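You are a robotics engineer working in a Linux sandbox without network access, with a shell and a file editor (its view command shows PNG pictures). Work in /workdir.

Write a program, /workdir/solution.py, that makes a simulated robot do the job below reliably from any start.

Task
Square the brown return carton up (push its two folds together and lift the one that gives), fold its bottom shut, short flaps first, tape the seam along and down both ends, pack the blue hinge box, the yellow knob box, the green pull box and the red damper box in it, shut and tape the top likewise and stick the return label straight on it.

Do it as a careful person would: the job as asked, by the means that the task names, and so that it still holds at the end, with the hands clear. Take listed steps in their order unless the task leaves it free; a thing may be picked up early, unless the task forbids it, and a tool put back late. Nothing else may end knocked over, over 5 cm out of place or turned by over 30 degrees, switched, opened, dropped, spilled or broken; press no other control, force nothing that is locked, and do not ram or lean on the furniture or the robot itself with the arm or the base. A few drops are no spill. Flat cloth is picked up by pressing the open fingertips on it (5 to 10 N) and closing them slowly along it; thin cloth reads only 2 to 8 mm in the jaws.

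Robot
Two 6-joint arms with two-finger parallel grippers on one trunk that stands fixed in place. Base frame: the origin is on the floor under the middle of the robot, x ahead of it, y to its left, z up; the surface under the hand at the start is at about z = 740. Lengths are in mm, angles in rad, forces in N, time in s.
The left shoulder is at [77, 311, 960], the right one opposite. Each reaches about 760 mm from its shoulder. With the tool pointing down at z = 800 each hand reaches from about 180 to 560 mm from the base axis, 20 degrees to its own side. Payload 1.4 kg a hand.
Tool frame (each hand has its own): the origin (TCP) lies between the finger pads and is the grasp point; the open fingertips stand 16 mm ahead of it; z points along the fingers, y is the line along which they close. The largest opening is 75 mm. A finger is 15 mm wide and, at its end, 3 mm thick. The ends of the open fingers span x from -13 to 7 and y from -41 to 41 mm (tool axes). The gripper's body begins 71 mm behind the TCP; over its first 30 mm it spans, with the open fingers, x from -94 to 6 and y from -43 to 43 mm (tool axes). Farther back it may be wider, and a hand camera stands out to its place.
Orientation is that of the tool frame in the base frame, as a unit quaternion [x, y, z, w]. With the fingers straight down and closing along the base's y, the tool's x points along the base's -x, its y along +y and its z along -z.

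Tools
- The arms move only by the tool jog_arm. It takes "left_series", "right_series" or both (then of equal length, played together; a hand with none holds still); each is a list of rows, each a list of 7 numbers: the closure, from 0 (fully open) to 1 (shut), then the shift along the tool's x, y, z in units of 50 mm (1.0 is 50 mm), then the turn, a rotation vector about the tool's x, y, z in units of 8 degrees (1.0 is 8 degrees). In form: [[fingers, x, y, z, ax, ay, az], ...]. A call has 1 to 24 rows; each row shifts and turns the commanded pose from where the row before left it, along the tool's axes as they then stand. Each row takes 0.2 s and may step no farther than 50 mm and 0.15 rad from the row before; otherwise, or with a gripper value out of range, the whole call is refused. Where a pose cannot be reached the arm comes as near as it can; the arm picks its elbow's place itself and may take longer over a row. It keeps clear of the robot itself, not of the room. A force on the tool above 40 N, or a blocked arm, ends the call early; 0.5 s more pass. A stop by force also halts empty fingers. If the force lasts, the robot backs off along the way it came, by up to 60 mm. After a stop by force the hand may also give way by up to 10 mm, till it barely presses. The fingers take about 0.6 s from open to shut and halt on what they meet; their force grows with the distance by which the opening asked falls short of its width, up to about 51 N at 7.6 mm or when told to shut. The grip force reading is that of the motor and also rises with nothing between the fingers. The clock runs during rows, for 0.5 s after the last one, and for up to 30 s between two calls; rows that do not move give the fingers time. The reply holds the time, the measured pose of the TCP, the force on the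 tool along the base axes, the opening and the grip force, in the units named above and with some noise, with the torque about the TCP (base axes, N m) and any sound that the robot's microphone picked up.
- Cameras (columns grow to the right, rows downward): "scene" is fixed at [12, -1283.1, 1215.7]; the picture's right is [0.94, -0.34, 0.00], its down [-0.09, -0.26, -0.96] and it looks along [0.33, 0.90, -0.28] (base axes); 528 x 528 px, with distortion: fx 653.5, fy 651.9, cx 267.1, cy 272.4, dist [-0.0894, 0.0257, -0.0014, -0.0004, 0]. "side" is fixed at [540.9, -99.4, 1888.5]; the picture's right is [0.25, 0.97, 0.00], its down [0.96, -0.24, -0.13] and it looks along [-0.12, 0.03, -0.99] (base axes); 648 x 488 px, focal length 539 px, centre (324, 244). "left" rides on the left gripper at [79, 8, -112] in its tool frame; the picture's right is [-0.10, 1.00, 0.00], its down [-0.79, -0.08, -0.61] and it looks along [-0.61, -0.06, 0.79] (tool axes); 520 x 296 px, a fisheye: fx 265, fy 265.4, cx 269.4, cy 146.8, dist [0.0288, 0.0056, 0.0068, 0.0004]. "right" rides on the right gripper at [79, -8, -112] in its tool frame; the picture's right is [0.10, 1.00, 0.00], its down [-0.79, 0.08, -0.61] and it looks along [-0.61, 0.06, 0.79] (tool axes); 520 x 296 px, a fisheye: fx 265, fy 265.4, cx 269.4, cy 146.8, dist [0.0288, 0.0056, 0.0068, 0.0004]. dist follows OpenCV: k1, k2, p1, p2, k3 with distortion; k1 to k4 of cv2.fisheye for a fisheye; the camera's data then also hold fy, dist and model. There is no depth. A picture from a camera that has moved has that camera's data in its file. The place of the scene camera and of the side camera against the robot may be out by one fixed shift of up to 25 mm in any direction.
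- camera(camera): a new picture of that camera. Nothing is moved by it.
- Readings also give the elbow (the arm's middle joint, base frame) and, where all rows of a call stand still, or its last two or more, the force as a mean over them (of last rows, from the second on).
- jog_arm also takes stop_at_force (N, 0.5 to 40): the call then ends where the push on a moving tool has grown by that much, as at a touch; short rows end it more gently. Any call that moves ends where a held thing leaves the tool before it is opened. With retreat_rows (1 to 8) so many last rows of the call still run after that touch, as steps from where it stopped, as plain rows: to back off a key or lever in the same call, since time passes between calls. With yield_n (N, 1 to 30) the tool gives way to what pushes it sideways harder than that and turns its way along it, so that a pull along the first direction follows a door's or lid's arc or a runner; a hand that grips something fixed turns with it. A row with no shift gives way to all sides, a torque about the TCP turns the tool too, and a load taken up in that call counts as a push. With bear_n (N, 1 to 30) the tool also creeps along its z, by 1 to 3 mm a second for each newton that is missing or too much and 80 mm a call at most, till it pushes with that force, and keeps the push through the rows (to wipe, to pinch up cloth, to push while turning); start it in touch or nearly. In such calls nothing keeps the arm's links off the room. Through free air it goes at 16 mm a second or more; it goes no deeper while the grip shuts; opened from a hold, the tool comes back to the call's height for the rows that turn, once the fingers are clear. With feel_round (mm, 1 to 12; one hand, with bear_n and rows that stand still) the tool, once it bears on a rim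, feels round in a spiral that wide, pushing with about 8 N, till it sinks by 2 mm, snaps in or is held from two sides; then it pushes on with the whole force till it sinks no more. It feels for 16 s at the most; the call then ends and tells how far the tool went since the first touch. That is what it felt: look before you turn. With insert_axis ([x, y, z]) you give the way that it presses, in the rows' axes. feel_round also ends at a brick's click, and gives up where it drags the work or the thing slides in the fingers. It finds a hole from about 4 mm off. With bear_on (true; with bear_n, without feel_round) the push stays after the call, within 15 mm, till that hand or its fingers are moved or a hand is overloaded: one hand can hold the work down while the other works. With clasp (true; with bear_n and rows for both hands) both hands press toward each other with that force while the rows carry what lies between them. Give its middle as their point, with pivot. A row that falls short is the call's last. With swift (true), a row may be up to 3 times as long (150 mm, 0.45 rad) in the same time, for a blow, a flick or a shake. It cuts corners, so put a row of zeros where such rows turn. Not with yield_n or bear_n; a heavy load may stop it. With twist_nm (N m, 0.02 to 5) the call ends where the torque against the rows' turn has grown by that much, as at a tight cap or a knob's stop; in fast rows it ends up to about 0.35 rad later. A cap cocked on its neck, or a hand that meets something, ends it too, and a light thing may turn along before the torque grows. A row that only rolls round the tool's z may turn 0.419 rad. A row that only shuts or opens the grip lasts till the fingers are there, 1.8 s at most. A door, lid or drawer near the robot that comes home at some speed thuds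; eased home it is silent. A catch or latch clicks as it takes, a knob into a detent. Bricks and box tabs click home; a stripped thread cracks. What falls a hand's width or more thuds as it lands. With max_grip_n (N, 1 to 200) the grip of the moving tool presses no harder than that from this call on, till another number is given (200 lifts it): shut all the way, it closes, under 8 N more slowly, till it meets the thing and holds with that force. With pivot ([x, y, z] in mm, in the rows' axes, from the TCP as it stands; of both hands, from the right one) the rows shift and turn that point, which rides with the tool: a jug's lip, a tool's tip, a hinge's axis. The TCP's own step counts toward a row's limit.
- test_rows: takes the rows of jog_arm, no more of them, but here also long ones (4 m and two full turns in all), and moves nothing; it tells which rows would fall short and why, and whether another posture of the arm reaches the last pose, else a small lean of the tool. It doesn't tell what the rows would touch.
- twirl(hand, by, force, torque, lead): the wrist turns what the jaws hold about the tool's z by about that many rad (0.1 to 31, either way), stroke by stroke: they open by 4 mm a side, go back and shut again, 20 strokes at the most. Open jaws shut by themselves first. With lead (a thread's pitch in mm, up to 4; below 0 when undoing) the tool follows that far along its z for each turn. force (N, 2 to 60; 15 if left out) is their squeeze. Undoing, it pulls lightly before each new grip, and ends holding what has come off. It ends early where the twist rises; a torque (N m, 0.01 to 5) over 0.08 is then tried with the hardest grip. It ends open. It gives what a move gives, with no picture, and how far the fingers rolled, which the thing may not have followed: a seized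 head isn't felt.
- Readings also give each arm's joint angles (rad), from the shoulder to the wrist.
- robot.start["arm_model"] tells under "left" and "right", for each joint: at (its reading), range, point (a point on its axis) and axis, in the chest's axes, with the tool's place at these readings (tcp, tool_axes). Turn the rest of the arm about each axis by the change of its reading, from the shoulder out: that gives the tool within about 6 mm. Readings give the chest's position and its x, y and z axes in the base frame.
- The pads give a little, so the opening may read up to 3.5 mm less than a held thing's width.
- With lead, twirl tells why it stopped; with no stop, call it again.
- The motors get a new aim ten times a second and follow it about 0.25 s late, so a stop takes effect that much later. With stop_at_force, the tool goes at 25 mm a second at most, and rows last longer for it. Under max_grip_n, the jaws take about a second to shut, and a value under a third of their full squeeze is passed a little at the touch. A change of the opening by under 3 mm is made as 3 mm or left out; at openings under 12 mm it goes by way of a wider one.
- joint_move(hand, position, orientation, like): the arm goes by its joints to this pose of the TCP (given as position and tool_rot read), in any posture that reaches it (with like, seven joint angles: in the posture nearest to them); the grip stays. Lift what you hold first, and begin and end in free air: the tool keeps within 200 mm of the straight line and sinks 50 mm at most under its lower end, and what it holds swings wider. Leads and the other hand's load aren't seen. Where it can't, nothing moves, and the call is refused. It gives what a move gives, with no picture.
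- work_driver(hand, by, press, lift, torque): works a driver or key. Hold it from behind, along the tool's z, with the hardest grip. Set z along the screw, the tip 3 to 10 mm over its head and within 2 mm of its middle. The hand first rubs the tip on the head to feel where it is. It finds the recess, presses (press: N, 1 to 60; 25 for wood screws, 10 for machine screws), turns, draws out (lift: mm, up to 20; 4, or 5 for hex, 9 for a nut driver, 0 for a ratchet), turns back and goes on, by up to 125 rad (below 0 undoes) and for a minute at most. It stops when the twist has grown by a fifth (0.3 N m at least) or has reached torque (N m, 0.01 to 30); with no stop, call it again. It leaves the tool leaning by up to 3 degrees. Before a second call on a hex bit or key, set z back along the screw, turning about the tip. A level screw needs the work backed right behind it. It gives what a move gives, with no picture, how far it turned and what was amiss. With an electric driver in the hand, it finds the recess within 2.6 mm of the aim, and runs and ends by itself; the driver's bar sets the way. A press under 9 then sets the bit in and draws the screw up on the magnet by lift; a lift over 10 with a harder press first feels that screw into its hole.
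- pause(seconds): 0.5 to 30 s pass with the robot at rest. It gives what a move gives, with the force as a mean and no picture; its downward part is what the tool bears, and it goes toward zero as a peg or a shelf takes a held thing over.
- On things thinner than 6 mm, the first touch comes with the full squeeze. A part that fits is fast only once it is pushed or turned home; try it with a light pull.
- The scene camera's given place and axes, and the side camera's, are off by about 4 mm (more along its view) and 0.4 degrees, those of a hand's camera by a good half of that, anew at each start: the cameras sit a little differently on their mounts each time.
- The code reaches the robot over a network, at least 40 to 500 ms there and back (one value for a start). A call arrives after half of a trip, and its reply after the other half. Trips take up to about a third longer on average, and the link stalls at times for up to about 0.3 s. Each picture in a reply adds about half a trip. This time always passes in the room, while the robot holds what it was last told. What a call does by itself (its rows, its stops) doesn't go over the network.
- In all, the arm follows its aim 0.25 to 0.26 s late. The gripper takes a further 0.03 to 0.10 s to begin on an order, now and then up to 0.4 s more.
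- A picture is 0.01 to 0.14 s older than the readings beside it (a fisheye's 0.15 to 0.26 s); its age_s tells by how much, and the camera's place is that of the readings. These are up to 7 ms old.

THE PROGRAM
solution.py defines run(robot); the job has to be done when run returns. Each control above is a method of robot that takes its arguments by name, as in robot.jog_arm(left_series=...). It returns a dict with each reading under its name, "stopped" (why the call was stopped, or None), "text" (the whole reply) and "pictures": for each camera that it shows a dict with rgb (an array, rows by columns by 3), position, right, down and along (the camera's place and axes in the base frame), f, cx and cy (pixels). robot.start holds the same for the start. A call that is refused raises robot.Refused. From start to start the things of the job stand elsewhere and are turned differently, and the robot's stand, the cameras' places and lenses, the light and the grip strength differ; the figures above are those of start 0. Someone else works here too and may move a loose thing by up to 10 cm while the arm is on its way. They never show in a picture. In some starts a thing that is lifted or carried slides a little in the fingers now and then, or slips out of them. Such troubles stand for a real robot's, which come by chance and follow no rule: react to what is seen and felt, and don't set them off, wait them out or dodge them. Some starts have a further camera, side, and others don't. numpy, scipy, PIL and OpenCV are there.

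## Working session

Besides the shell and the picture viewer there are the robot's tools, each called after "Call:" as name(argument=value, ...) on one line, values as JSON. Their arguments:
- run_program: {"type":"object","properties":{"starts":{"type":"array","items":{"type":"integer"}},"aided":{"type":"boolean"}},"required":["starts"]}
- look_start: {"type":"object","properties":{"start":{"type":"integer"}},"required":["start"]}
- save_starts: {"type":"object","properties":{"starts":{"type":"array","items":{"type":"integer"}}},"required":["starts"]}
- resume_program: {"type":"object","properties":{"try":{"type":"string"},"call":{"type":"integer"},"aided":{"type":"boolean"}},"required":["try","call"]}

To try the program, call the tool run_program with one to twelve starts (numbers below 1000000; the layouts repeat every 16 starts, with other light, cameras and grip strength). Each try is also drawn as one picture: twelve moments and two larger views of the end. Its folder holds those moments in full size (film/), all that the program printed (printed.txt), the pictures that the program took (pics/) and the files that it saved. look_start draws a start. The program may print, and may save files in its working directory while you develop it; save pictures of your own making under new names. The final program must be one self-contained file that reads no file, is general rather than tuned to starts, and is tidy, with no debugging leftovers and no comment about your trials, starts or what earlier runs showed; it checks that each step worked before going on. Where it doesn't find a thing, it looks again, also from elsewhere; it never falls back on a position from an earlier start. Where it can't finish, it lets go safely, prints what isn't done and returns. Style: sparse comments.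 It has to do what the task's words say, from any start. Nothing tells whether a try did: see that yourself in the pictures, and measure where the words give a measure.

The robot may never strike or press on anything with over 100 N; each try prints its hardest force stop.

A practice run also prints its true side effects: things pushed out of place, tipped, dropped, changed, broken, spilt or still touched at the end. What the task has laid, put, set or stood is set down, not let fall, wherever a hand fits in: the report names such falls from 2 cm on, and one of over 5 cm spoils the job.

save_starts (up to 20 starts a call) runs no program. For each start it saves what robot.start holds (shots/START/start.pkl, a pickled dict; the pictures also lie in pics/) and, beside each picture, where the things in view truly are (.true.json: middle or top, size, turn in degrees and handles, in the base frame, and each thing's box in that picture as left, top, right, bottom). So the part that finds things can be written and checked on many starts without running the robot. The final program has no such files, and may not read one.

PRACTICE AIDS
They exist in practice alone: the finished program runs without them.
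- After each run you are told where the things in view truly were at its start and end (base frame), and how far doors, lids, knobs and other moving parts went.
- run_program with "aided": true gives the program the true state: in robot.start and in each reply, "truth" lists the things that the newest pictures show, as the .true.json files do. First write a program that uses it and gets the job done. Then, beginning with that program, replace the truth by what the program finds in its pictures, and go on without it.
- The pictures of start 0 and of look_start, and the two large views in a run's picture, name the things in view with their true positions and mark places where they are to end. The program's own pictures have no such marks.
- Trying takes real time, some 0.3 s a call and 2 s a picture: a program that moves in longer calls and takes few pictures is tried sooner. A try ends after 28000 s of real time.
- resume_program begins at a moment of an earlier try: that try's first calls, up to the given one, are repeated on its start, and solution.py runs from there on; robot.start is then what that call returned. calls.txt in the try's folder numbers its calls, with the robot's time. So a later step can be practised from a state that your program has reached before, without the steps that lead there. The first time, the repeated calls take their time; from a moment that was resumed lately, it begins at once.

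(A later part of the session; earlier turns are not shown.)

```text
truly, at the end (base frame, mm): brown return carton middle [516.0, -15.0, 792.0], turned -90.0 degrees; blue hinge box middle [474.0, 0.0, 766.0], turned -91.0 degrees; brown return carton inside top [439.0, -14.0, 748.0], turned -90.0 degrees; yellow knob box middle [489.0, 4.0, 804.0], turned -90.0 degrees; green pull box middle [411.0, 2.0, 762.0], turned -91.0 degrees; red damper box middle [409.0, 0.0, 791.0], turned 90.0 degrees; return label middle [407.0, -14.0, 845.0], turned -2.0 degrees; label feeder middle [487.0, -482.0, 777.0], turned -77.0 degrees; red tape gun middle [469.0, -324.0, 769.0], turned 1.0 degrees; brown return carton right wall middle [438.0, -124.0, 792.0], turned to 91.4 degrees (shut 90.0, open 0.0); brown return carton right top flap middle [439.0, -86.0, 837.0], turned to 93.4 degrees (shut 90.0, open 0.0); brown return carton left wall middle [440.0, 100.0, 792.0], turned to 91.4 degrees (shut 90.0, open 0.0)
truly, parts that move: brown return carton right bottom flap turns from 90 (shut) to 0 (open) degrees: -0 at the start, -0 to 153.9 on the way, 89.7 at the end; brown return carton right wall turns from 90 (shut) to 0 (open) degrees: 2 at the start, 2 to 134.6 on the way, 91.4 at the end; brown return carton back bottom flap turns from 90 (shut) to 0 (open) degrees: 0 at the start, -9.3 to 90.5 on the way, 90 at the end; brown return carton back wall turns from 90 (shut) to 0 (open) degrees: 178 at the start, 45.4 to 178 on the way, 88.6 at the end; brown return carton back top flap turns from 90 (shut) to 0 (open) degrees: 0 at the start, -0.6 to 90.4 on the way, 90.2 at the end; brown return carton left wall turns from 90 (shut) to 0 (open) degrees: 2 at the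 start, 2 to 134.6 on the way, 91.4 at the end; brown return carton left top flap turns from 90 (shut) to 0 (open) degrees: 0 at the start, -1.7 to 101.1 on the way, 89.9 at the end; brown return carton left bottom flap turns from 90 (shut) to 0 (open) degrees: 0 at the start, 0 to 154.3 on the way, 89.7 at the end
The carton is packed, taped and labelled.

start 171: the program ran to its end; ended at 2283 s after 1252 calls; force stops 0; side effects: none; picture: runs/143_start171/film.png
truly, at the start (base frame, mm): brown return carton middle [375.0, 206.0, 742.0], turned -87.0 degrees; blue hinge box middle [298.0, 419.0, 759.0], turned 133.0 degrees; brown return carton inside top [331.0, 203.0, 818.0], turned -87.0 degrees; yellow knob box middle [240.0, 539.0, 759.0], turned -160.0 degrees; green pull box middle [542.0, 427.0, 755.0], turned 2.0 degrees; red damper box middle [452.0, 587.0, 754.0], turned 148.0 degrees; return label middle [508.0, -347.0, 815.0], turned -61.0 degrees; brown return carton back bottom flap middle [295.0, 51.0, 751.0], turned to 0.0 degrees (shut 90.0, open 0.0); brown return carton back wall middle [384.0, 56.0, 751.0], turned to 178.0 degrees (shut 90.0, open 0.0); brown return carton front bottom flap middle [287.0, 200.0, 742.0], turned to 0.0 degrees (shut 90.0, open 0.0); brown return carton left bottom flap middle [289.0, 236.0, 748.0], turned to 0.0 degrees (shut 90.0, open 0.0); brown return carton back top flap middle [473.0, 61.0, 751.0], turned to 0.0 degrees (shut 90.0, open 0.0); brown return carton left wall middle [373.0, 241.0, 748.0], turned to 2.0 degrees (shut 90.0, open 0.0); red tape gun middle [405.0, -160.0, 769.0], turned 7.0 degrees; brown return carton front top flap middle [464.0, 211.0, 742.0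], turned to 0.0 degrees (shut 90.0, open 0.0); brown return carton left top flap middle [458.0, 246.0, 748.0], turned to 0.0 degrees (shut 90.0, open 0.0)
truly, at the end (base frame, mm): blue hinge box middle [475.0, 95.0, 765.0], turned -91.0 degrees; brown return carton inside top [442.0, 81.0, 748.0], turned -90.0 degrees; yellow knob box middle [487.0, 93.0, 803.0], turned 88.0 degrees; green pull box middle [406.0, 100.0, 762.0], turned -89.0 degrees; red damper box middle [411.0, 97.0, 791.0], turned -90.0 degrees; return label middle [408.0, 84.0, 845.0], turned -2.0 degrees; label feeder middle [531.0, -335.0, 777.0], turned -61.0 degrees; brown return carton left wall middle [442.0, 194.0, 792.0], turned to 90.3 degrees (shut 90.0, open 0.0); brown return carton left top flap middle [441.0, 155.0, 839.0], turned to 89.9 degrees (shut 90.0, open 0.0); red tape gun middle [405.0, -158.0, 769.0], turned 7.0 degrees; brown return carton left bottom flap middle [441.0, 155.0, 745.0], turned to 89.7 degrees (shut 90.0, open 0.0); brown return carton back top flap middle [403.0, 82.0, 843.0], turned to 90.2 degrees (shut 90.0, open 0.0); brown return carton back wall middle [365.0, 82.0, 792.0], turned to 89.7 degrees (shut 90.0, open 0.0); brown return carton front top flap middle [480.0, 81.0, 843.0], turned to 90.2 degrees (shut 90.0, open 0.0)
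truly, parts that move: brown return carton back bottom flap turns from 90 (shut) to 0 (open) degrees: 0 at the start, -8.1 to 90.7 on the way, 90 at the end; brown return carton back wall turns from 90 (shut) to 0 (open) degrees: 178 at the start, 45.8 to 178 on the way, 89.7 at the end; brown return carton front bottom flap turns from 90 (shut) to 0 (open) degrees: 0 at the start, -1 to 90.7 on the way, 90 at the end; brown return carton left bottom flap turns from 90 (shut) to 0 (open) degrees: 0 at the start, 0 to 154.3 on the way, 89.7 at the end; brown return carton back top flap turns from 90 (shut) to 0 (open) degrees: 0 at the start, -0.6 to 90.5 on the way, 90.2 at the end; brown return carton left wall turns from 90 (shut) to 0 (open) degrees: 2 at the start, 2 to 134.2 on the way, 90.3 at the end; brown return carton front top flap turns from 90 (shut) to 0 (open) degrees: 0 at the start, -9.1 to 90.4 on the way, 90.2 at the end; brown return carton left top flap turns from 90 (shut) to 0 (open) degrees: 0 at the start, -7.5 to 100.8 on the way, 89.9 at the end
The carton is packed, taped and labelled.

start 172: the program ran to its end; ended at 2316 s after 1291 calls; force stops 0; side effects: none; picture: runs/143_start172/film.png
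truly, at the start (base frame, mm): brown return carton middle [430.0, 133.0, 742.0], turned -94.0 degrees; blue hinge box middle [457.0, 318.0, 759.0], turned 5.0 degrees; brown return carton inside top [386.0, 137.0, 818.0], turned -94.0 degrees; yellow knob box middle [555.0, 435.0, 759.0], turned 135.0 degrees; green pull box middle [685.0, 58.0, 755.0], turned -119.0 degrees; red damper box middle [673.0, 280.0, 754.0], turned -76.0 degrees; return label middle [547.0, -405.0, 815.0], turned -90.0 degrees; brown return carton back bottom flap middle [330.0, -9.0, 751.0], turned to 0.0 degrees (shut 90.0, open 0.0); brown return carton back wall middle [418.0, -16.0, 751.0], turned to 178.0 degrees (shut 90.0, open 0.0); brown return carton left bottom flap middle [348.0, 175.0, 748.0], turned to 0.0 degrees (shut 90.0, open 0.0); brown return carton front bottom flap middle [341.0, 140.0, 742.0], turned to 0.0 degrees (shut 90.0, open 0.0); brown return carton back top flap middle [507.0, -23.0, 751.0], turned to 0.0 degrees (shut 90.0, open 0.0); brown return carton left wall middle [433.0, 168.0, 748.0], turned to 2.0 degrees (shut 90.0, open 0.0); brown return carton left top flap middle [517.0, 162.0, 748.0], turned to 0.0 degrees (shut 90.0, open 0.0); red tape gun middle [545.0, -205.0, 769.0], turned 24.0 degrees; brown return carton front top flap middle [519.0, 126.0, 742.0], turned to 0.0 degrees (shut 90.0, open 0.0)
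truly, at the end (base frame, mm): brown return carton middle [519.0, 19.0, 792.0], turned -90.0 degrees; blue hinge box middle [483.0, 32.0, 766.0], turned -92.0 degrees; yellow knob box middle [489.0, 37.0, 804.0], turned -92.0 degrees; green pull box middle [409.0, 33.0, 762.0], turned 91.0 degrees; red damper box middle [413.0, 32.0, 791.0], turned 91.0 degrees; return label middle [411.0, 21.0, 845.0], turned -1.0 degrees; label feeder middle [572.0, -405.0, 777.0], turned -90.0 degrees; brown return carton left wall middle [441.0, 133.0, 792.0], turned to 91.9 degrees (shut 90.0, open 0.0); brown return carton left top flap middle [440.0, 95.0, 839.0], turned to 89.9 degrees (shut 90.0, open 0.0); red tape gun middle [540.0, -206.0, 769.0], turned 24.0 degrees; brown return carton right wall middle [443.0, -91.0, 792.0], turned to 91.9 degrees (shut 90.0, open 0.0)
truly, parts that move: brown return carton back bottom flap turns from 90 (shut) to 0 (open) degrees: 0 at the start, -9.4 to 90.4 on the way, 90 at the end; brown return carton back wall turns from 90 (shut) to 0 (open) degrees: 178 at the start, 46.8 to 178 on the way, 88.1 at the end; brown return carton left bottom flap turns from 90 (shut) to 0 (open) degrees: 0 at the start, 0 to 154 on the way, 89.7 at the end; brown return carton front bottom flap turns from 90 (shut) to 0 (open) degrees: 0 at the start, -1.1 to 90.6 on the way, 90 at the end; brown return carton back top flap turns from 90 (shut) to 0 (open) degrees: 0 at the start, -0.5 to 90.4 on the way, 90.2 at the end; brown return carton left wall turns from 90 (shut) to 0 (open) degrees: 2 at the start, 2 to 133.2 on the way, 91.9 at the end; brown return carton left top flap turns from 90 (shut) to 0 (open) degrees: 0 at the start, -2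 to 101.1 on the way, 89.9 at the end; brown return carton front top flap turns from 90 (shut) to 0 (open) degrees: 0 at the start, -10.6 to 90.4 on the way, 90.2 at the end
The carton is packed, taped and labelled.
```

```bash
cd /workdir; cmp final.py solution.py && echo same; cat rangepics.py; cat lastpics.py; for s in 161 162; do ls runs/143_start$s/pics | wc -l; done; grep -n "pause" runs/143_start161/calls.txt | wc -l; grep -n "joint_move" runs/143_start16[124]/calls.txt
```

```text
same
import sys,glob,cv2,numpy as np,re
run=sys.argv[1]; s=sys.argv[2]; a=int(sys.argv[3]); b=int(sys.argv[4]); cols=int(sys.argv[5]); sc=float(sys.argv[6])
d=glob.glob(f'runs/{run}_start{s}')[0]
num=lambda f:int(re.match(r'\d+',f.split('/')[-1]).group())
fs=[f for f in sorted(glob.glob(d+'/pics/*.png'),key=num) if a<=num(f)<=b]
ims=[]
for f in fs:
    im=cv2.imread(f); im=cv2.resize(im,(int(520*sc),int(296*sc)),interpolation=cv2.INTER_AREA)
    cv2.putText(im,f.split('/')[-1][:-4],(3,15),0,.5,(0,255,0),2); ims.append(im)
while len(ims)%cols: ims.append(ims[0]*0)
cv2.imwrite('v/a.png',np.vstack([np.hstack(ims[i:i+cols]) for i in range(0,len(ims),cols)])); print(len(fs))
import sys,glob,cv2,numpy as np,re
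run=sys.argv[1]; n=int(sys.argv[2]); starts=sys.argv[3:]
rows=[]
for s in starts:
    d=glob.glob(f'runs/{run}_start{s}')[0]
    fs=sorted(glob.glob(d+'/pics/*.png'),key=lambda f:int(re.match(r'\d+',f.split('/')[-1]).group()))
    ims=[]
    for f in fs[-n:]:
        im=cv2.imread(f); im=cv2.resize(im,(390,222),interpolation=cv2.INTER_AREA)
        cv2.putText(im,s+' '+f.split('/')[-1][:-4],(3,15),0,.5,(0,255,0),2); ims.append(im)
    rows.append(np.hstack(ims))
cv2.imwrite('v/a.png',np.vstack(rows))
304
304
151
runs/143_start164/calls.txt:378:378 696.9 s joint_move
runs/143_start164/calls.txt:443:443 795.7 s joint_move
runs/143_start164/calls.txt:446:446 799.1 s joint_move
runs/143_start164/calls.txt:452:452 807.1 s joint_move
runs/143_start164/calls.txt:454:454 813.1 s joint_move
runs/143_start164/calls.txt:902:902 1550.2 s joint_move
runs/143_start164/calls.txt:971:971 1645.4 s joint_move
```

View /workdir/runs/143_start162/film.png

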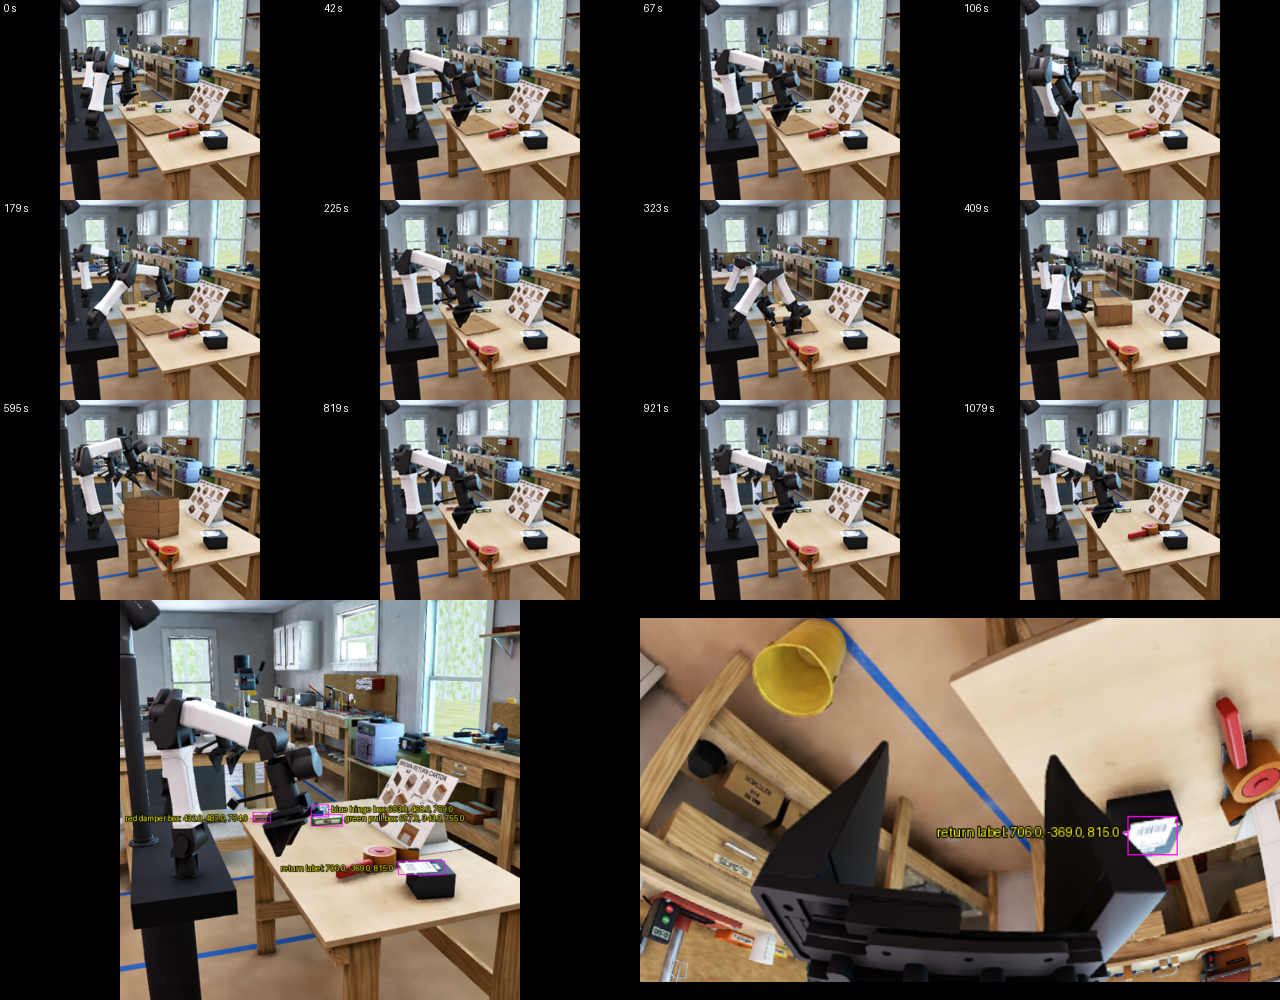

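```bash
cd /workdir && ls && cmp solution.py final_143.py && echo same && ls -d runs/* tries/* 2>/dev/null | tail -5; cat rangepics.py; cat endsheet.py; cat lastpics.py
```

```text
__pycache__
aid.py
cal.py
cal2.py
cal3.py
cal4.py
crop.py
dev.py
dry.py
ed.py
endsheet.py
exp_flip2.py
exp_long.py
exp_over.py
exp_square.py
exp_stand.py
exp_tape1.py
exp_tape2.py
final.py
final_114.py
final_122.py
final_135.py
final_135_keep.py
final_143.py
flaplib.py
fliplib.py
fr.py
gunlib.py
la
lastpics.py
lay.py
lb
lg
lib.py
lib0.py
ll
mk.py
mk_final.py
mm
mock.py
ov.py
pics
prog.py
rangepics.py
runs
sheet.py
shots
sol_aid.py
solution.py
src
src_087
src_103
src_104
src_107
src_113
src_114
src_122
src_133
src_135
src_142
start0
stub_edge.py
stub_probe.py
sv.py
t.py
t10.py
t11.py
t12.py
t13.py
t14.py
t15.py
t16.py
t17.py
t18.py
t19.py
t2.py
t20.py
t21.py
t22.py
t23.py
t24.py
t25.py
t26.py
t27.py
t28.py
t29.py
t3.py
t30.py
t31.py
t32.py
t33.py
t34.py
t35.py
t36.py
t37.py
t38.py
t39.py
t4.py
t40.py
t41.py
t42.py
t43.py
t44.py
t45.py
t46.py
t47.py
t48.py
t49.py
t5.py
t50.py
t51.py
t52.py
t53.py
t54.py
t55.py
t56.py
t57.py
t58.py
t59.py
t6.py
t60.py
t7.py
t8.py
t9.py
tr.py
v
same
runs/143_start168
runs/143_start169
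runs/143_start170
runs/143_start171
runs/143_start172
import sys,glob,cv2,numpy as np,re
run=sys.argv[1]; s=sys.argv[2]; a=int(sys.argv[3]); b=int(sys.argv[4]); cols=int(sys.argv[5]); sc=float(sys.argv[6])
d=glob.glob(f'runs/{run}_start{s}')[0]
num=lambda f:int(re.match(r'\d+',f.split('/')[-1]).group())
fs=[f for f in sorted(glob.glob(d+'/pics/*.png'),key=num) if a<=num(f)<=b]
ims=[]
for f in fs:
    im=cv2.imread(f); im=cv2.resize(im,(int(520*sc),int(296*sc)),interpolation=cv2.INTER_AREA)
    cv2.putText(im,f.split('/')[-1][:-4],(3,15),0,.5,(0,255,0),2); ims.append(im)
while len(ims)%cols: ims.append(ims[0]*0)
cv2.imwrite('v/a.png',np.vstack([np.hstack(ims[i:i+cols]) for i in range(0,len(ims),cols)])); print(len(fs))
import sys,glob,cv2,numpy as np
run=sys.argv[1]; k=sys.argv[2]
ims=[]
for d in sorted(glob.glob(f'runs/{run}_start*')):
    f=sorted(glob.glob(d+f'/film/{k}_*.png'))[-1]
    im=cv2.imread(f); print(f,im.shape)
    im=cv2.resize(im,(480,480),interpolation=cv2.INTER_AREA)
    cv2.putText(im,d.split('_')[-1],(3,18),0,.6,(0,255,0),2); ims.append(im)
while len(ims)%4: ims.append(ims[0]*0)
cv2.imwrite('v/a.png',np.vstack([np.hstack(ims[i:i+4]) for i in range(0,len(ims),4)]))
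import sys,glob,cv2,numpy as np,re
run=sys.argv[1]; n=int(sys.argv[2]); starts=sys.argv[3:]
rows=[]
for s in starts:
    d=glob.glob(f'runs/{run}_start{s}')[0]
    fs=sorted(glob.glob(d+'/pics/*.png'),key=lambda f:int(re.match(r'\d+',f.split('/')[-1]).group()))
    ims=[]
    for f in fs[-n:]:
        im=cv2.imread(f); im=cv2.resize(im,(390,222),interpolation=cv2.INTER_AREA)
        cv2.putText(im,s+' '+f.split('/')[-1][:-4],(3,15),0,.5,(0,255,0),2); ims.append(im)
    rows.append(np.hstack(ims))
cv2.imwrite('v/a.png',np.vstack(rows))
```

```bash
cd /workdir && ls runs/143_start161 runs/143_start161/film; ls runs/143_start161/pics/*.png | xargs -n1 basename | tr '\n' ' '; cat runs/143_start161/printed.txt; cat src/i_tape.py
```

```text
runs/143_start161:
calls.txt
film
film.png
pics
printed.txt
solution.py

runs/143_start161/film:
00_0s.png
01_54s.png
02_87s.png
03_140s.png
04_240s.png
05_388s.png
06_541s.png
07_788s.png
08_921s.png
09_1133s.png
10_1324s.png
11_1578s.png
000_left.png 000_right.png 000_scene.png 000_side.png 006_left.png 009_left.png 013_left.png 016_left.png 020_left.png 024_left.png 027_left.png 031_left.png 034_left.png 038_left.png 041_left.png 045_left.png 049_left.png 052_left.png 056_left.png 059_left.png 064_left.png 067_left.png 072_right.png 076_right.png 079_right.png 083_right.png 087_right.png 090_right.png 094_right.png 098_right.png 1000_right.png 1003_right.png 1006_right.png 101_right.png 105_right.png 108_right.png 112_right.png 115_right.png 119_right.png 122_right.png 126_right.png 129_right.png 133_right.png 138_right.png 141_right.png 144_right.png 149_right.png 152_right.png 158_right.png 171_left.png 174_left.png 179_right.png 182_right.png 194_left.png 197_left.png 202_right.png 205_right.png 210_left.png 212_right.png 245_left.png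 248_left.png 252_left.png 256_right.png 259_right.png 262_right.png 276_left.png 279_left.png 282_left.png 287_right.png 290_right.png 293_right.png 307_left.png 310_left.png 313_left.png 318_right.png 321_right.png 366_left.png 369_left.png 372_left.png 376_right.png 379_right.png 383_right.png 386_right.png 389_right.png 392_right.png 395_right.png 398_right.png 405_right.png 409_right.png 420_right.png 423_right.png 427_right.png 431_right.png 435_right.png 441_right.png 445_right.png 533_left.png 536_left.png 539_left.png 544_right.png 547_right.png 550_right.png 553_right.png 556_right.png 559_right.png 562_right.png 565_right.png 570_right.png 575_right.png 586_right.png 589_right.png 592_right.png 595_right.png 598_right.png 605_right.png 609_right.png 621_right.png 624_right.png 627_right.png 630_right.png 634_right.png 641_right.png 646_right.png 733_left.png 736_left.png 739_left.png 743_right.png 746_right.png 749_right.png 752_right.png 755_right.png 758_right.png 762_right.png 765_right.png 771_right.png 775_right.png 862_left.png 865_left.png 868_left.png 872_right.png 875_right.png 878_right.png 881_right.png 884_right.png 887_right.png 890_right.png 893_right.png 899_right.png 904_right.png 990_left.png 993_left.png 996_left.png Stopped: the result does not hold. Not done: tape the bottom, lay the boxes ready, tip the carton over, stand it on its bottom, pack the blue box, pack the yellow box, pack the green box, pack the red box, fold the top short flaps, fold the top long flaps, tape the top, slide the carton aside, put the tape gun back, stick the label on, take the hands away.
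    # the tape gun

    def gun_ease(self, grip, *guns):
        return self.ease(self.right, [grip.on(gun).by(z * Z) for gun in guns for z in (0, 90)], .2, ['gun'], tips=False)

    def seize_gun(self, aim, force=200):
        right = self.right
        self.go(right, aim, step=15)
        self.settle(right)
        self.grip(right, 1, force)
        self.st('gun', right)
        if abs(right.opening - 22) > 5:
            raise Miss('the gun was missed')
        del self.room['gun']

    def overturn_gun(self, gun):
        """Lets the upturned gun swing loosely from its tail and lays it down on its other side."""
        right, angles = self.right, (0, *range(2, 83, 8), 90)

        def arc(spot, to_nose, low, high, drag):
            return [right.tipped(Aim(spot(153 - 283 * cos(a) + drag * a, -17, 283 * sin(a) + 22 * cos(a) - 29 + 28 * (a == 90)),
                                     down(spot.yaw + 180 * to_nose, np.interp(a, (0, 82), (low, high)))), a / 8) for a in angles]

        def ease(aims):
            return min(self.ease(right, aims, .2, ['gun'], tips=False), self.freedom(right, aims[0]) + 10)

        options = [(to_nose, low, high + 20 * (not to_nose), drag)
                   for to_nose, low, high, drag in product((True, False), range(-10, 51, 10), (0, 10, 20), (-.3, -1.5))]
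        to_nose, _, high, _ = option = choose(options, lambda option: ease(arc(gun, *option)), 10, -5, 'to lift the gun')
        up, lean = arc(gun, *option), high + (20 if to_nose else -20)
        below, blocks = -up[-1].R[2], self.blocks('gun') + self.room['robot']

        def rate(option):
            aims = arc(option[0], not to_nose, option[1], lean, .3)
            nose = aims[-1].point + aims[-1].R @ below * 250
            return min(ease(aims), self.inside_table(nose) - 25, *[distance(nose, block) - 45 for block in blocks])

        spots = [place(x, y, GUN_HEIGHT, yaw) for x, y, yaw in product(range(280, 640, 30), range(-550, -200, 30), range(0, 360, 15))]
        spots = [spot for spot in sorted(spots, key=lambda spot: norm(spot.p - self.gun_park.p)) if self.gun_room(spot) > 10]
        spot, low = choose(product(spots, (0, 20)), rate, 15, -10, 'to turn the gun over')
        back = arc(spot, not to_nose, low, lean, .3)[::-1]
        self.note('overturn', option, I(spot.p), spot.yaw, low)

        def lay():
            self.travel(right, back[0], pace=.4)
            self.st('across', right); self.tell('red tape gun')
            self.grip(right, 1, 15)
            right.hold(GUN_WEIGHT - .5)
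            self.go(right, *back[1:], step=10)
            self.st('back', right); self.tell('red tape gun')
            right.hold()
            self.grip(right, .2)
            self.go(right, back[-1].by(80 * Z), step=25)
            self.enter('gun', spot)

        self.travel(right, up[0].by(80 * Z), .2)
        self.seize_gun(up[0], 15)
        right.hold(GUN_WEIGHT - .5)
        self.put_back = lay
        self.go(right, *up[1:], step=12)
        self.grip(right, 1)
        self.st('up', right); self.tell('red tape gun')
        right.hold(GUN_WEIGHT, 125 * below, [(*way * below, 55) for way in (100, 170, 235)])
        lay()

    def tip_gun(self, gun):
        """Takes the gun that stands on edge by its roll, slides it to where there is room and leans it onto its side plate."""
        right, roll = self.right, gun(37, 9, 0)

        def leaning(spot, angle):
            foot, R = spot(37, 9, -27) * (1, 1, 0) + TABLE * Z, turn(np.cross(spot.R[:, 2], Z), angle)
            return Place(foot + R @ (spot.p - foot), R @ spot.R)

        def stroke(spot, most, flip, lean):
            grip = Aim(roll + 42 * Z, down(gun.yaw + flip, lean))
            arc = [grip.carried(gun, leaning(spot, angle)) for angle in np.linspace(0, most, 8)]
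            return [grip.by(70 * Z), grip, *arc, arc[-1].back(45), arc[-1].back(45).by(70 * Z)]

        def slid(x, y, yaw):
            return Place(gun.p + (x, y, 0), turn(Z, yaw) @ gun.R)

        def free(shift):
            room = min(self.gun_room(slid(*shift * part)) for part in (.3, .6, 1))
            return room > min(self.gun_room(gun), 0) - 8 and self.gun_room(leaning(slid(*shift), 90)) > 0

        def rate(option):
            aims = stroke(*option)
            return min(self.ease(right, aims, 0, ['gun'], tips=False), self.freedom(right, *aims) + 10)

        shifts = sorted(vec(*product(range(-200, 201, 40), range(-200, 201, 40), range(-90, 91, 30))), key=norm)
        spots = [slid(*shift) for shift in islice(filter(free, shifts), 120)]
        option = choose(product(spots, (70, 50), (180, 0), (0, 15, 30, 45)), rate, 5, -15, 'to lean the gun over')
        over, grip, *arc, back, clear = stroke(*option)
        self.note('tip', I(option[0].p - gun.p), round(option[0].yaw - gun.yaw), option[1:], rate(option))
        self.travel(right, over, 0)
        self.go(right, grip.by(32 * Z), step=15)
        self.settle(right)
        self.go(right, grip, step=8)
        self.grip(right, 1)
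        self.st('roll', right)
        self.go(right, *arc, step=10, swing=5)
        self.st('leant', right); self.tell('red tape gun')
        self.grip(right, 0)
        self.go(right, back, clear, step=10)
        self.enter('gun', leaning(option[0], 90))

    def lift_gun(self, grip, gun, rise=CARRY):
        right, aim = self.right, grip.on(gun)
        self.travel(right, aim.by(80 * Z), .2)
        self.check_stayed('gun', right)
        self.seize_gun(aim)
        hub = self.hub()
        right.hold(*grip.load)
        self.put_back = partial(self.lay_gun, grip, gun)
        self.go(right, aim.by(rise * Z), step=12)
        return hub

    def take_gun(self, grip, rise=CARRY):
        """Lifts the gun; one that has come to lie awkwardly is first laid as it should."""
        for _ in range(5):
            gun = self.find('gun', self.right)
            if gun.R[2, 2] < .5:
                self.tip_gun(gun)
            elif np.linalg.det(gun.R) < 0:
                self.overturn_gun(gun)
            elif self.gun_ease(grip, gun) > -12:
                return self.lift_gun(grip, gun, rise)
            else:
                other = choose([GunGrip(-66, lean, to_nose) for lean in range(0, 51, 10) for to_nose in (False, True)],
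                               lambda other: self.gun_ease(other, gun, self.gun_park), 12, -12, 'to take the gun')
                self.lift_gun(other, gun)
                self.carry_gun(other, self.gun_park)
        raise Trouble('the gun does not come to lie as it should')

    def hub(self):
        """Where the right camera sees the red hub of the held gun."""
        tone = self.look(self.right).tone[:100]
        return tone[..., 1] - tone[..., 2] > .4

    def carry_gun(self, grip, gun):
        """Carries the lifted gun level and as low over the table as it can, and lays it down."""
        right, old = self.right, self.places['gun']
        ends = vec((*old.p[:2], old.yaw), (*gun.p[:2], old.yaw + wrap(gun.yaw - old.yaw)))
        nodes = np.vstack([ends, ends.mean(0) + self.random.uniform(-1, 1, (400, 3)) * (np.ptp(ends, axis=0) / 2 + (120, 80, 20))])

        def aims(poses):
            return [grip.on(place(x, y, GUN_HEIGHT + rise, yaw)) for x, y, yaw in poses]

        def room(poses):
            q = np.array([right.joints(aim) for aim in aims(poses)])
            return np.min([2 * right.leeway(q), self.gaps(right, q, skip=['table']).min((1, 2)), self.inside_table(poses) - 30], 0)

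        for rise in (CARRY, 120):
            need = min(12, *room(ends)) - 3
            path = shortest(nodes[room(nodes) > need], vec(.1, .1, .35), lambda poses: room(poses) > need)
            self.note('carry', rise, path if path is None else I(path).tolist())
            if path is not None:
                self.go(right, *aims(ramp(ends[0], *path, step=(22, 22, 5))), step=25)
                return self.lower_gun(grip, gun)
        self.lay_gun(grip, gun)

    def lay_gun(self, grip, gun):
        self.travel(self.right, grip.on(gun).by(90 * Z), pace=.7)
        self.lower_gun(grip, gun)

    def lower_gun(self, grip, gun):
        right, aim = self.right, grip.on(gun)
        self.go(right, aim.by(12 * Z), step=20)
        self.go(right, aim.by(-2 * Z), step=4)
        right.hold()
        self.go(right, aim)
        self.grip(right, .2)
        self.go(right, aim.by(80 * Z), step=25)
        self.enter('gun', gun)

    def move_gun(self, gun):
        def work():
            self.take_gun(self.carry_grip)
            self.carry_gun(self.carry_grip, gun)
        self.handle(self.right, 'gun', work)

    def gun_room(self, gun, keep=()):
        """How freely the gun would lie there."""
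        balls = gun(GUN_BALLS[:, :3])
        return min(min((distance(balls, b) - GUN_BALLS[:, 3]).min() for b in [*self.blocks('gun'), *keep]),
                   (self.inside_table(balls) + (30, 20, 10, 0, -10, -40, 0, 30, 60, 60)).min())

    def park_gun(self):
        """Lays the gun down turned, clear of the work, so that it can be taken with the camera toward its nose."""
        right = self.right
        self.gun_home = self.gun_home or self.places['gun']
        self.carry_grip = grip = choose([GunGrip(-66, lean, False) for lean in (10, 20, 30)],
                                        lambda g: self.gun_ease(g, self.gun_home), 12, -10, 'to take the gun')
        self.tape_spot = choose(TAPE_SPOTS, lambda spot: distance(spot(0, -END - 20, 60), self.room['feeder'][0]), 45, 0, 'to tape')
        keep = [self.tape_spot.block((-105, -135, 0), (150, 260, 200))]

        def rate(gun):
            room = self.gun_room(gun, keep)
            aims = [g.on(gun).by(z * Z) for g in (grip, TAPING) for z in (0, 90)]
            return room - 100 if room < 0 else min(room, self.ease(right, aims, .2, ['gun', 'table']))

        spots = sorted(product(range(200, 560, 10), range(-640, -200, 20), (*range(-140, -20, 10), *range(40, 130, 10))),
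                       key=lambda s: norm(vec(*s) - (330, -400, -80)))
        self.gun_park = choose((place(x, y, GUN_HEIGHT, yaw) for x, y, yaw in spots), rate, 18, 2, 'to lay the gun aside')
        self.note('park', self.gun_park.p, self.gun_park.yaw)
        self.move_gun(self.gun_park)

    def roll(self, top, *rows, hold=None):
        """Rolls through rows of y, z, steepness, facing and force; the left hand may hold against it. Tells where it ends."""
        paths = {self.right: [TAPING.rolling(top, *row) for row in ramp(*rows, step=(9, 7, 3, 30, 2.5))]}
        if hold:
            paths[self.left] = [hold.push(hold.force - .5 * aim.force) for aim in paths[self.right]]
        self.follow(paths, free=True)
        self.note('roller', I(top.local(self.right.pose(TAPING.roller))), I(rows[-1]), self.right.pull, self.left.pull)
        return top.local(self.right.pose(TAPING.roller))

    def stand_for_tape(self, height):
        """At the left end the right arm is at full stretch and close to the trunk, so the carton's place matters."""
        def rate(spot, yaws=(-1.5, 1.5)):
            tops = [place(*spot(0, 0, height + CARD), spot.yaw + yaw) for yaw in yaws]
            return self.ease(self.right, [TAPING.rolling(top, END + 5, z, 5) for top in tops for z in (0, -LEG)], 1, ['carton'])

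        spots = [place(*(self.tape_spot.p + (x, y, 0)), self.tape_spot.yaw + yaw)
                 for y, x, yaw in product((0, -8), (4, 10, 16, 22), (1, 2, 3))]
        goal = choose(spots, rate, 9, -np.inf, 'to tape')
        self.note('tape spot', I(goal.p), goal.yaw, round(rate(goal)), round(rate(self.carton, [0])))
        self.stand_at(goal, height, 1.3, lambda spot: rate(spot, [0]) > min(rate(goal), 9) - 4)

    def start_tape(self, height):
        """Takes the gun and holds the flaps shut."""
        left, right = self.arms
        self.stand_for_tape(height)
        rim = self.rim(height)

        def raise_gun():
            hub = self.take_gun(TAPING, 90)
            self.travel(right, TAPING.rolling(rim, -220, 200 - height, 70), pace=.7)
            change = (hub ^ self.hub()).sum() / (hub.sum() + 1)
            self.note('hub', hub.sum(), round(change, 2))
            if change > .2:
                self.put_back()
                raise Miss('the gun slid in the fingers')

        self.handle(right, 'gun', raise_gun)

        def flatten(z, force=0):
            return Aim(rim(0, 10, z), rim.R @ down(-90, 45), vec(4, 0, 16), -force * Z)

        self.travel(left, flatten(80), .25)
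        self.go(left, flatten(40), flatten(25, 8), step=8)
        left.closure = .5
        self.go(left, flatten(CARD, 14), flatten(CARD, 18), step=6)
        self.st('flattened', left); self.tell('red tape gun')
        if self.miss(left)[2] < -14:
            self.go(left, flatten(CARD), flatten(80), step=10)
            self.put_back()
            self.fold_long(height)
            raise Trouble('the flaps do not go down')
        self.carton_stands(self.carton, height, CARD)
        top = Place(rim(0, 0, CARD), rim.R)
        self.travel(right, TAPING.rolling(top, -END - 25, -LEG + 30, 80), pace=.7)
        return top

    def first_leg(self, top):
        """Rolls up the right end and hops round the corner in one stroke, since the arm is at its softest there."""
        right, y = self.right, 23 - HALF_L
        self.roll(top, (-END - 25, -LEG + 30, 80, -90, 0), (-END - 10, -LEG, 80, -90, 0), (-END - 3, -LEG, 80, -90, 0))
        stroke = [TAPING.rolling(top, *row) for row in ramp(
            (-END, -LEG, 80, -90, 0), (-END, -LEG, 80, -90, 6.5), (-END, -17, 80, -90, 6.5), (-END, -6, 80, -90, 1),
            (-END, 18, 80, -90, 0), (y, 18, 78, 0, 0), (y, 12, 78, 0, 6), step=(12, 8.5, 3, 90, 2.2))]
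        self.play({right: [aim.push(aim.force + right.pull) for aim in stroke]})
        self.note('stroke', len(stroke), I(top.local(right.pose(TAPING.roller)))); self.tell()
        if self.roll(top, (y, 12, 78, 0, 6), (y, 12, 78, 0, 9))[2] < -8:
            raise Trouble('the roller slipped off the corner')
        self.roll(top, (y, 12, 78, 0, 9), (-70, 12, 70, 0, 12))

    def tape_seam(self, top):
        left = self.left
        self.go(left, left.aim.push(NONE), left.aim.push(NONE).by(top.R @ vec(0, 60, 40)))
        self.travel(left, ALOFT, 1)
        self.roll(top, (-70, 12, 70, 0, 12), (20, 12, 55, 0, 11), (HALF_L - 8, 12, 30, 0, 10), (HALF_L - 5, 12, 28, 0, 0),
                  (END, 14, 20, 45, 0), (END + 5, 0, 15, 90, 0))

    def end_tape(self, top):
        """Tapes down the left end while the left hand holds the carton, and cuts."""
        left, right = self.arms

        def way(steep):
            return [TAPING.rolling(top, END, z, steep) for z in (-20, -LEG)]

        def rate(hold):
            (a, r), (b, s) = left.told_body(hold.push(-11 * Z)), right.told_body(way(low)[0])
            return min(self.ease(left, [hold, hold.by(30 * Z)], 1, ['carton'], way(low)), (cdist(a, b) - r[:, None] - s).min() + 8)

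        low = choose(range(0, 26, 5), lambda steep: self.ease(right, way(steep), skip=['carton']), 3, -8, 'to end the tape')
        self.roll(top, (END + 5, 0, 15, 90, 0), (END + 5, -20, low, 90, 0))
        holds = [Aim(top(x, y, 0), down(yaw, 32, -12), vec(3, 2, 16))
                 for x, y, yaw in ((18, 10, -20), (12, 20, -12), (18, 10, -5), (7, 30, -5), (18, -10, -20), (18, -10, -5))]
        hold = choose(holds, rate, 35, 10, 'to hold the carton')
        self.note('hold', top.local(hold.point), I(hold.R[:, 2] * 100))
        self.travel(left, hold.by(35 * Z))
        self.go(left, hold.by(3 * Z), step=12)
        self.follow({left: [hold.push(-force * Z) for force in (3, 7, 11, 11)]}, free=True)
        self.st('hold', left); self.tell('red tape gun'); self.call('camera', camera='scene')
        self.roll(top, (END + 5, -20, low, 90, 0), (END, -20, low, 90, 1), (END, -22, low, 90, 7),
                  (END, -LEG, low, 90, 7), (END, -LEG, low, 90, 0), hold=hold.push(-11 * Z))
        self.st('hold', left); self.tell('red tape gun'); self.call('camera', camera='scene')
        self.go(left, hold, hold.by(35 * Z))
        self.travel(left, ALOFT)

    def cut_tape(self, top):
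        self.go(self.right, TAPING.rolling(top, END + 6, -LEG, 30), TAPING.rolling(top, END + 25, -LEG + 10, 55),
                TAPING.rolling(top, END + 90, 30, 55), step=15, swing=5)

    def lay_gun_aside(self):
        if 'gun' in self.room:
            self.take_gun(TAPING, 90)
        self.lay_gun(TAPING, self.gun_park)

    def tape(self, height):
        top = self.start_tape(height)
        self.first_leg(top)
        self.tape_seam(top)
        self.end_tape(top)
        self.cut_tape(top)
        self.handle(self.right, 'gun', self.lay_gun_aside)
        self.find_carton(Stance(height, *SHUT))

    def return_gun(self):
        if (distance(self.gun_home(GUN_BALLS[:, :3]), self.room['carton'][0]) - GUN_BALLS[:, 3]).min() < 0:
            raise Trouble('the carton stands in the gun\'s place')
        self.move_gun(self.gun_home)

    def gun_is_back(self):
        gun, home = self.find('gun', self.right), self.gun_home
        return norm(gun.p - home.p) < 22 and np.diag(home.R.T @ gun.R).min() > cos(15)
```

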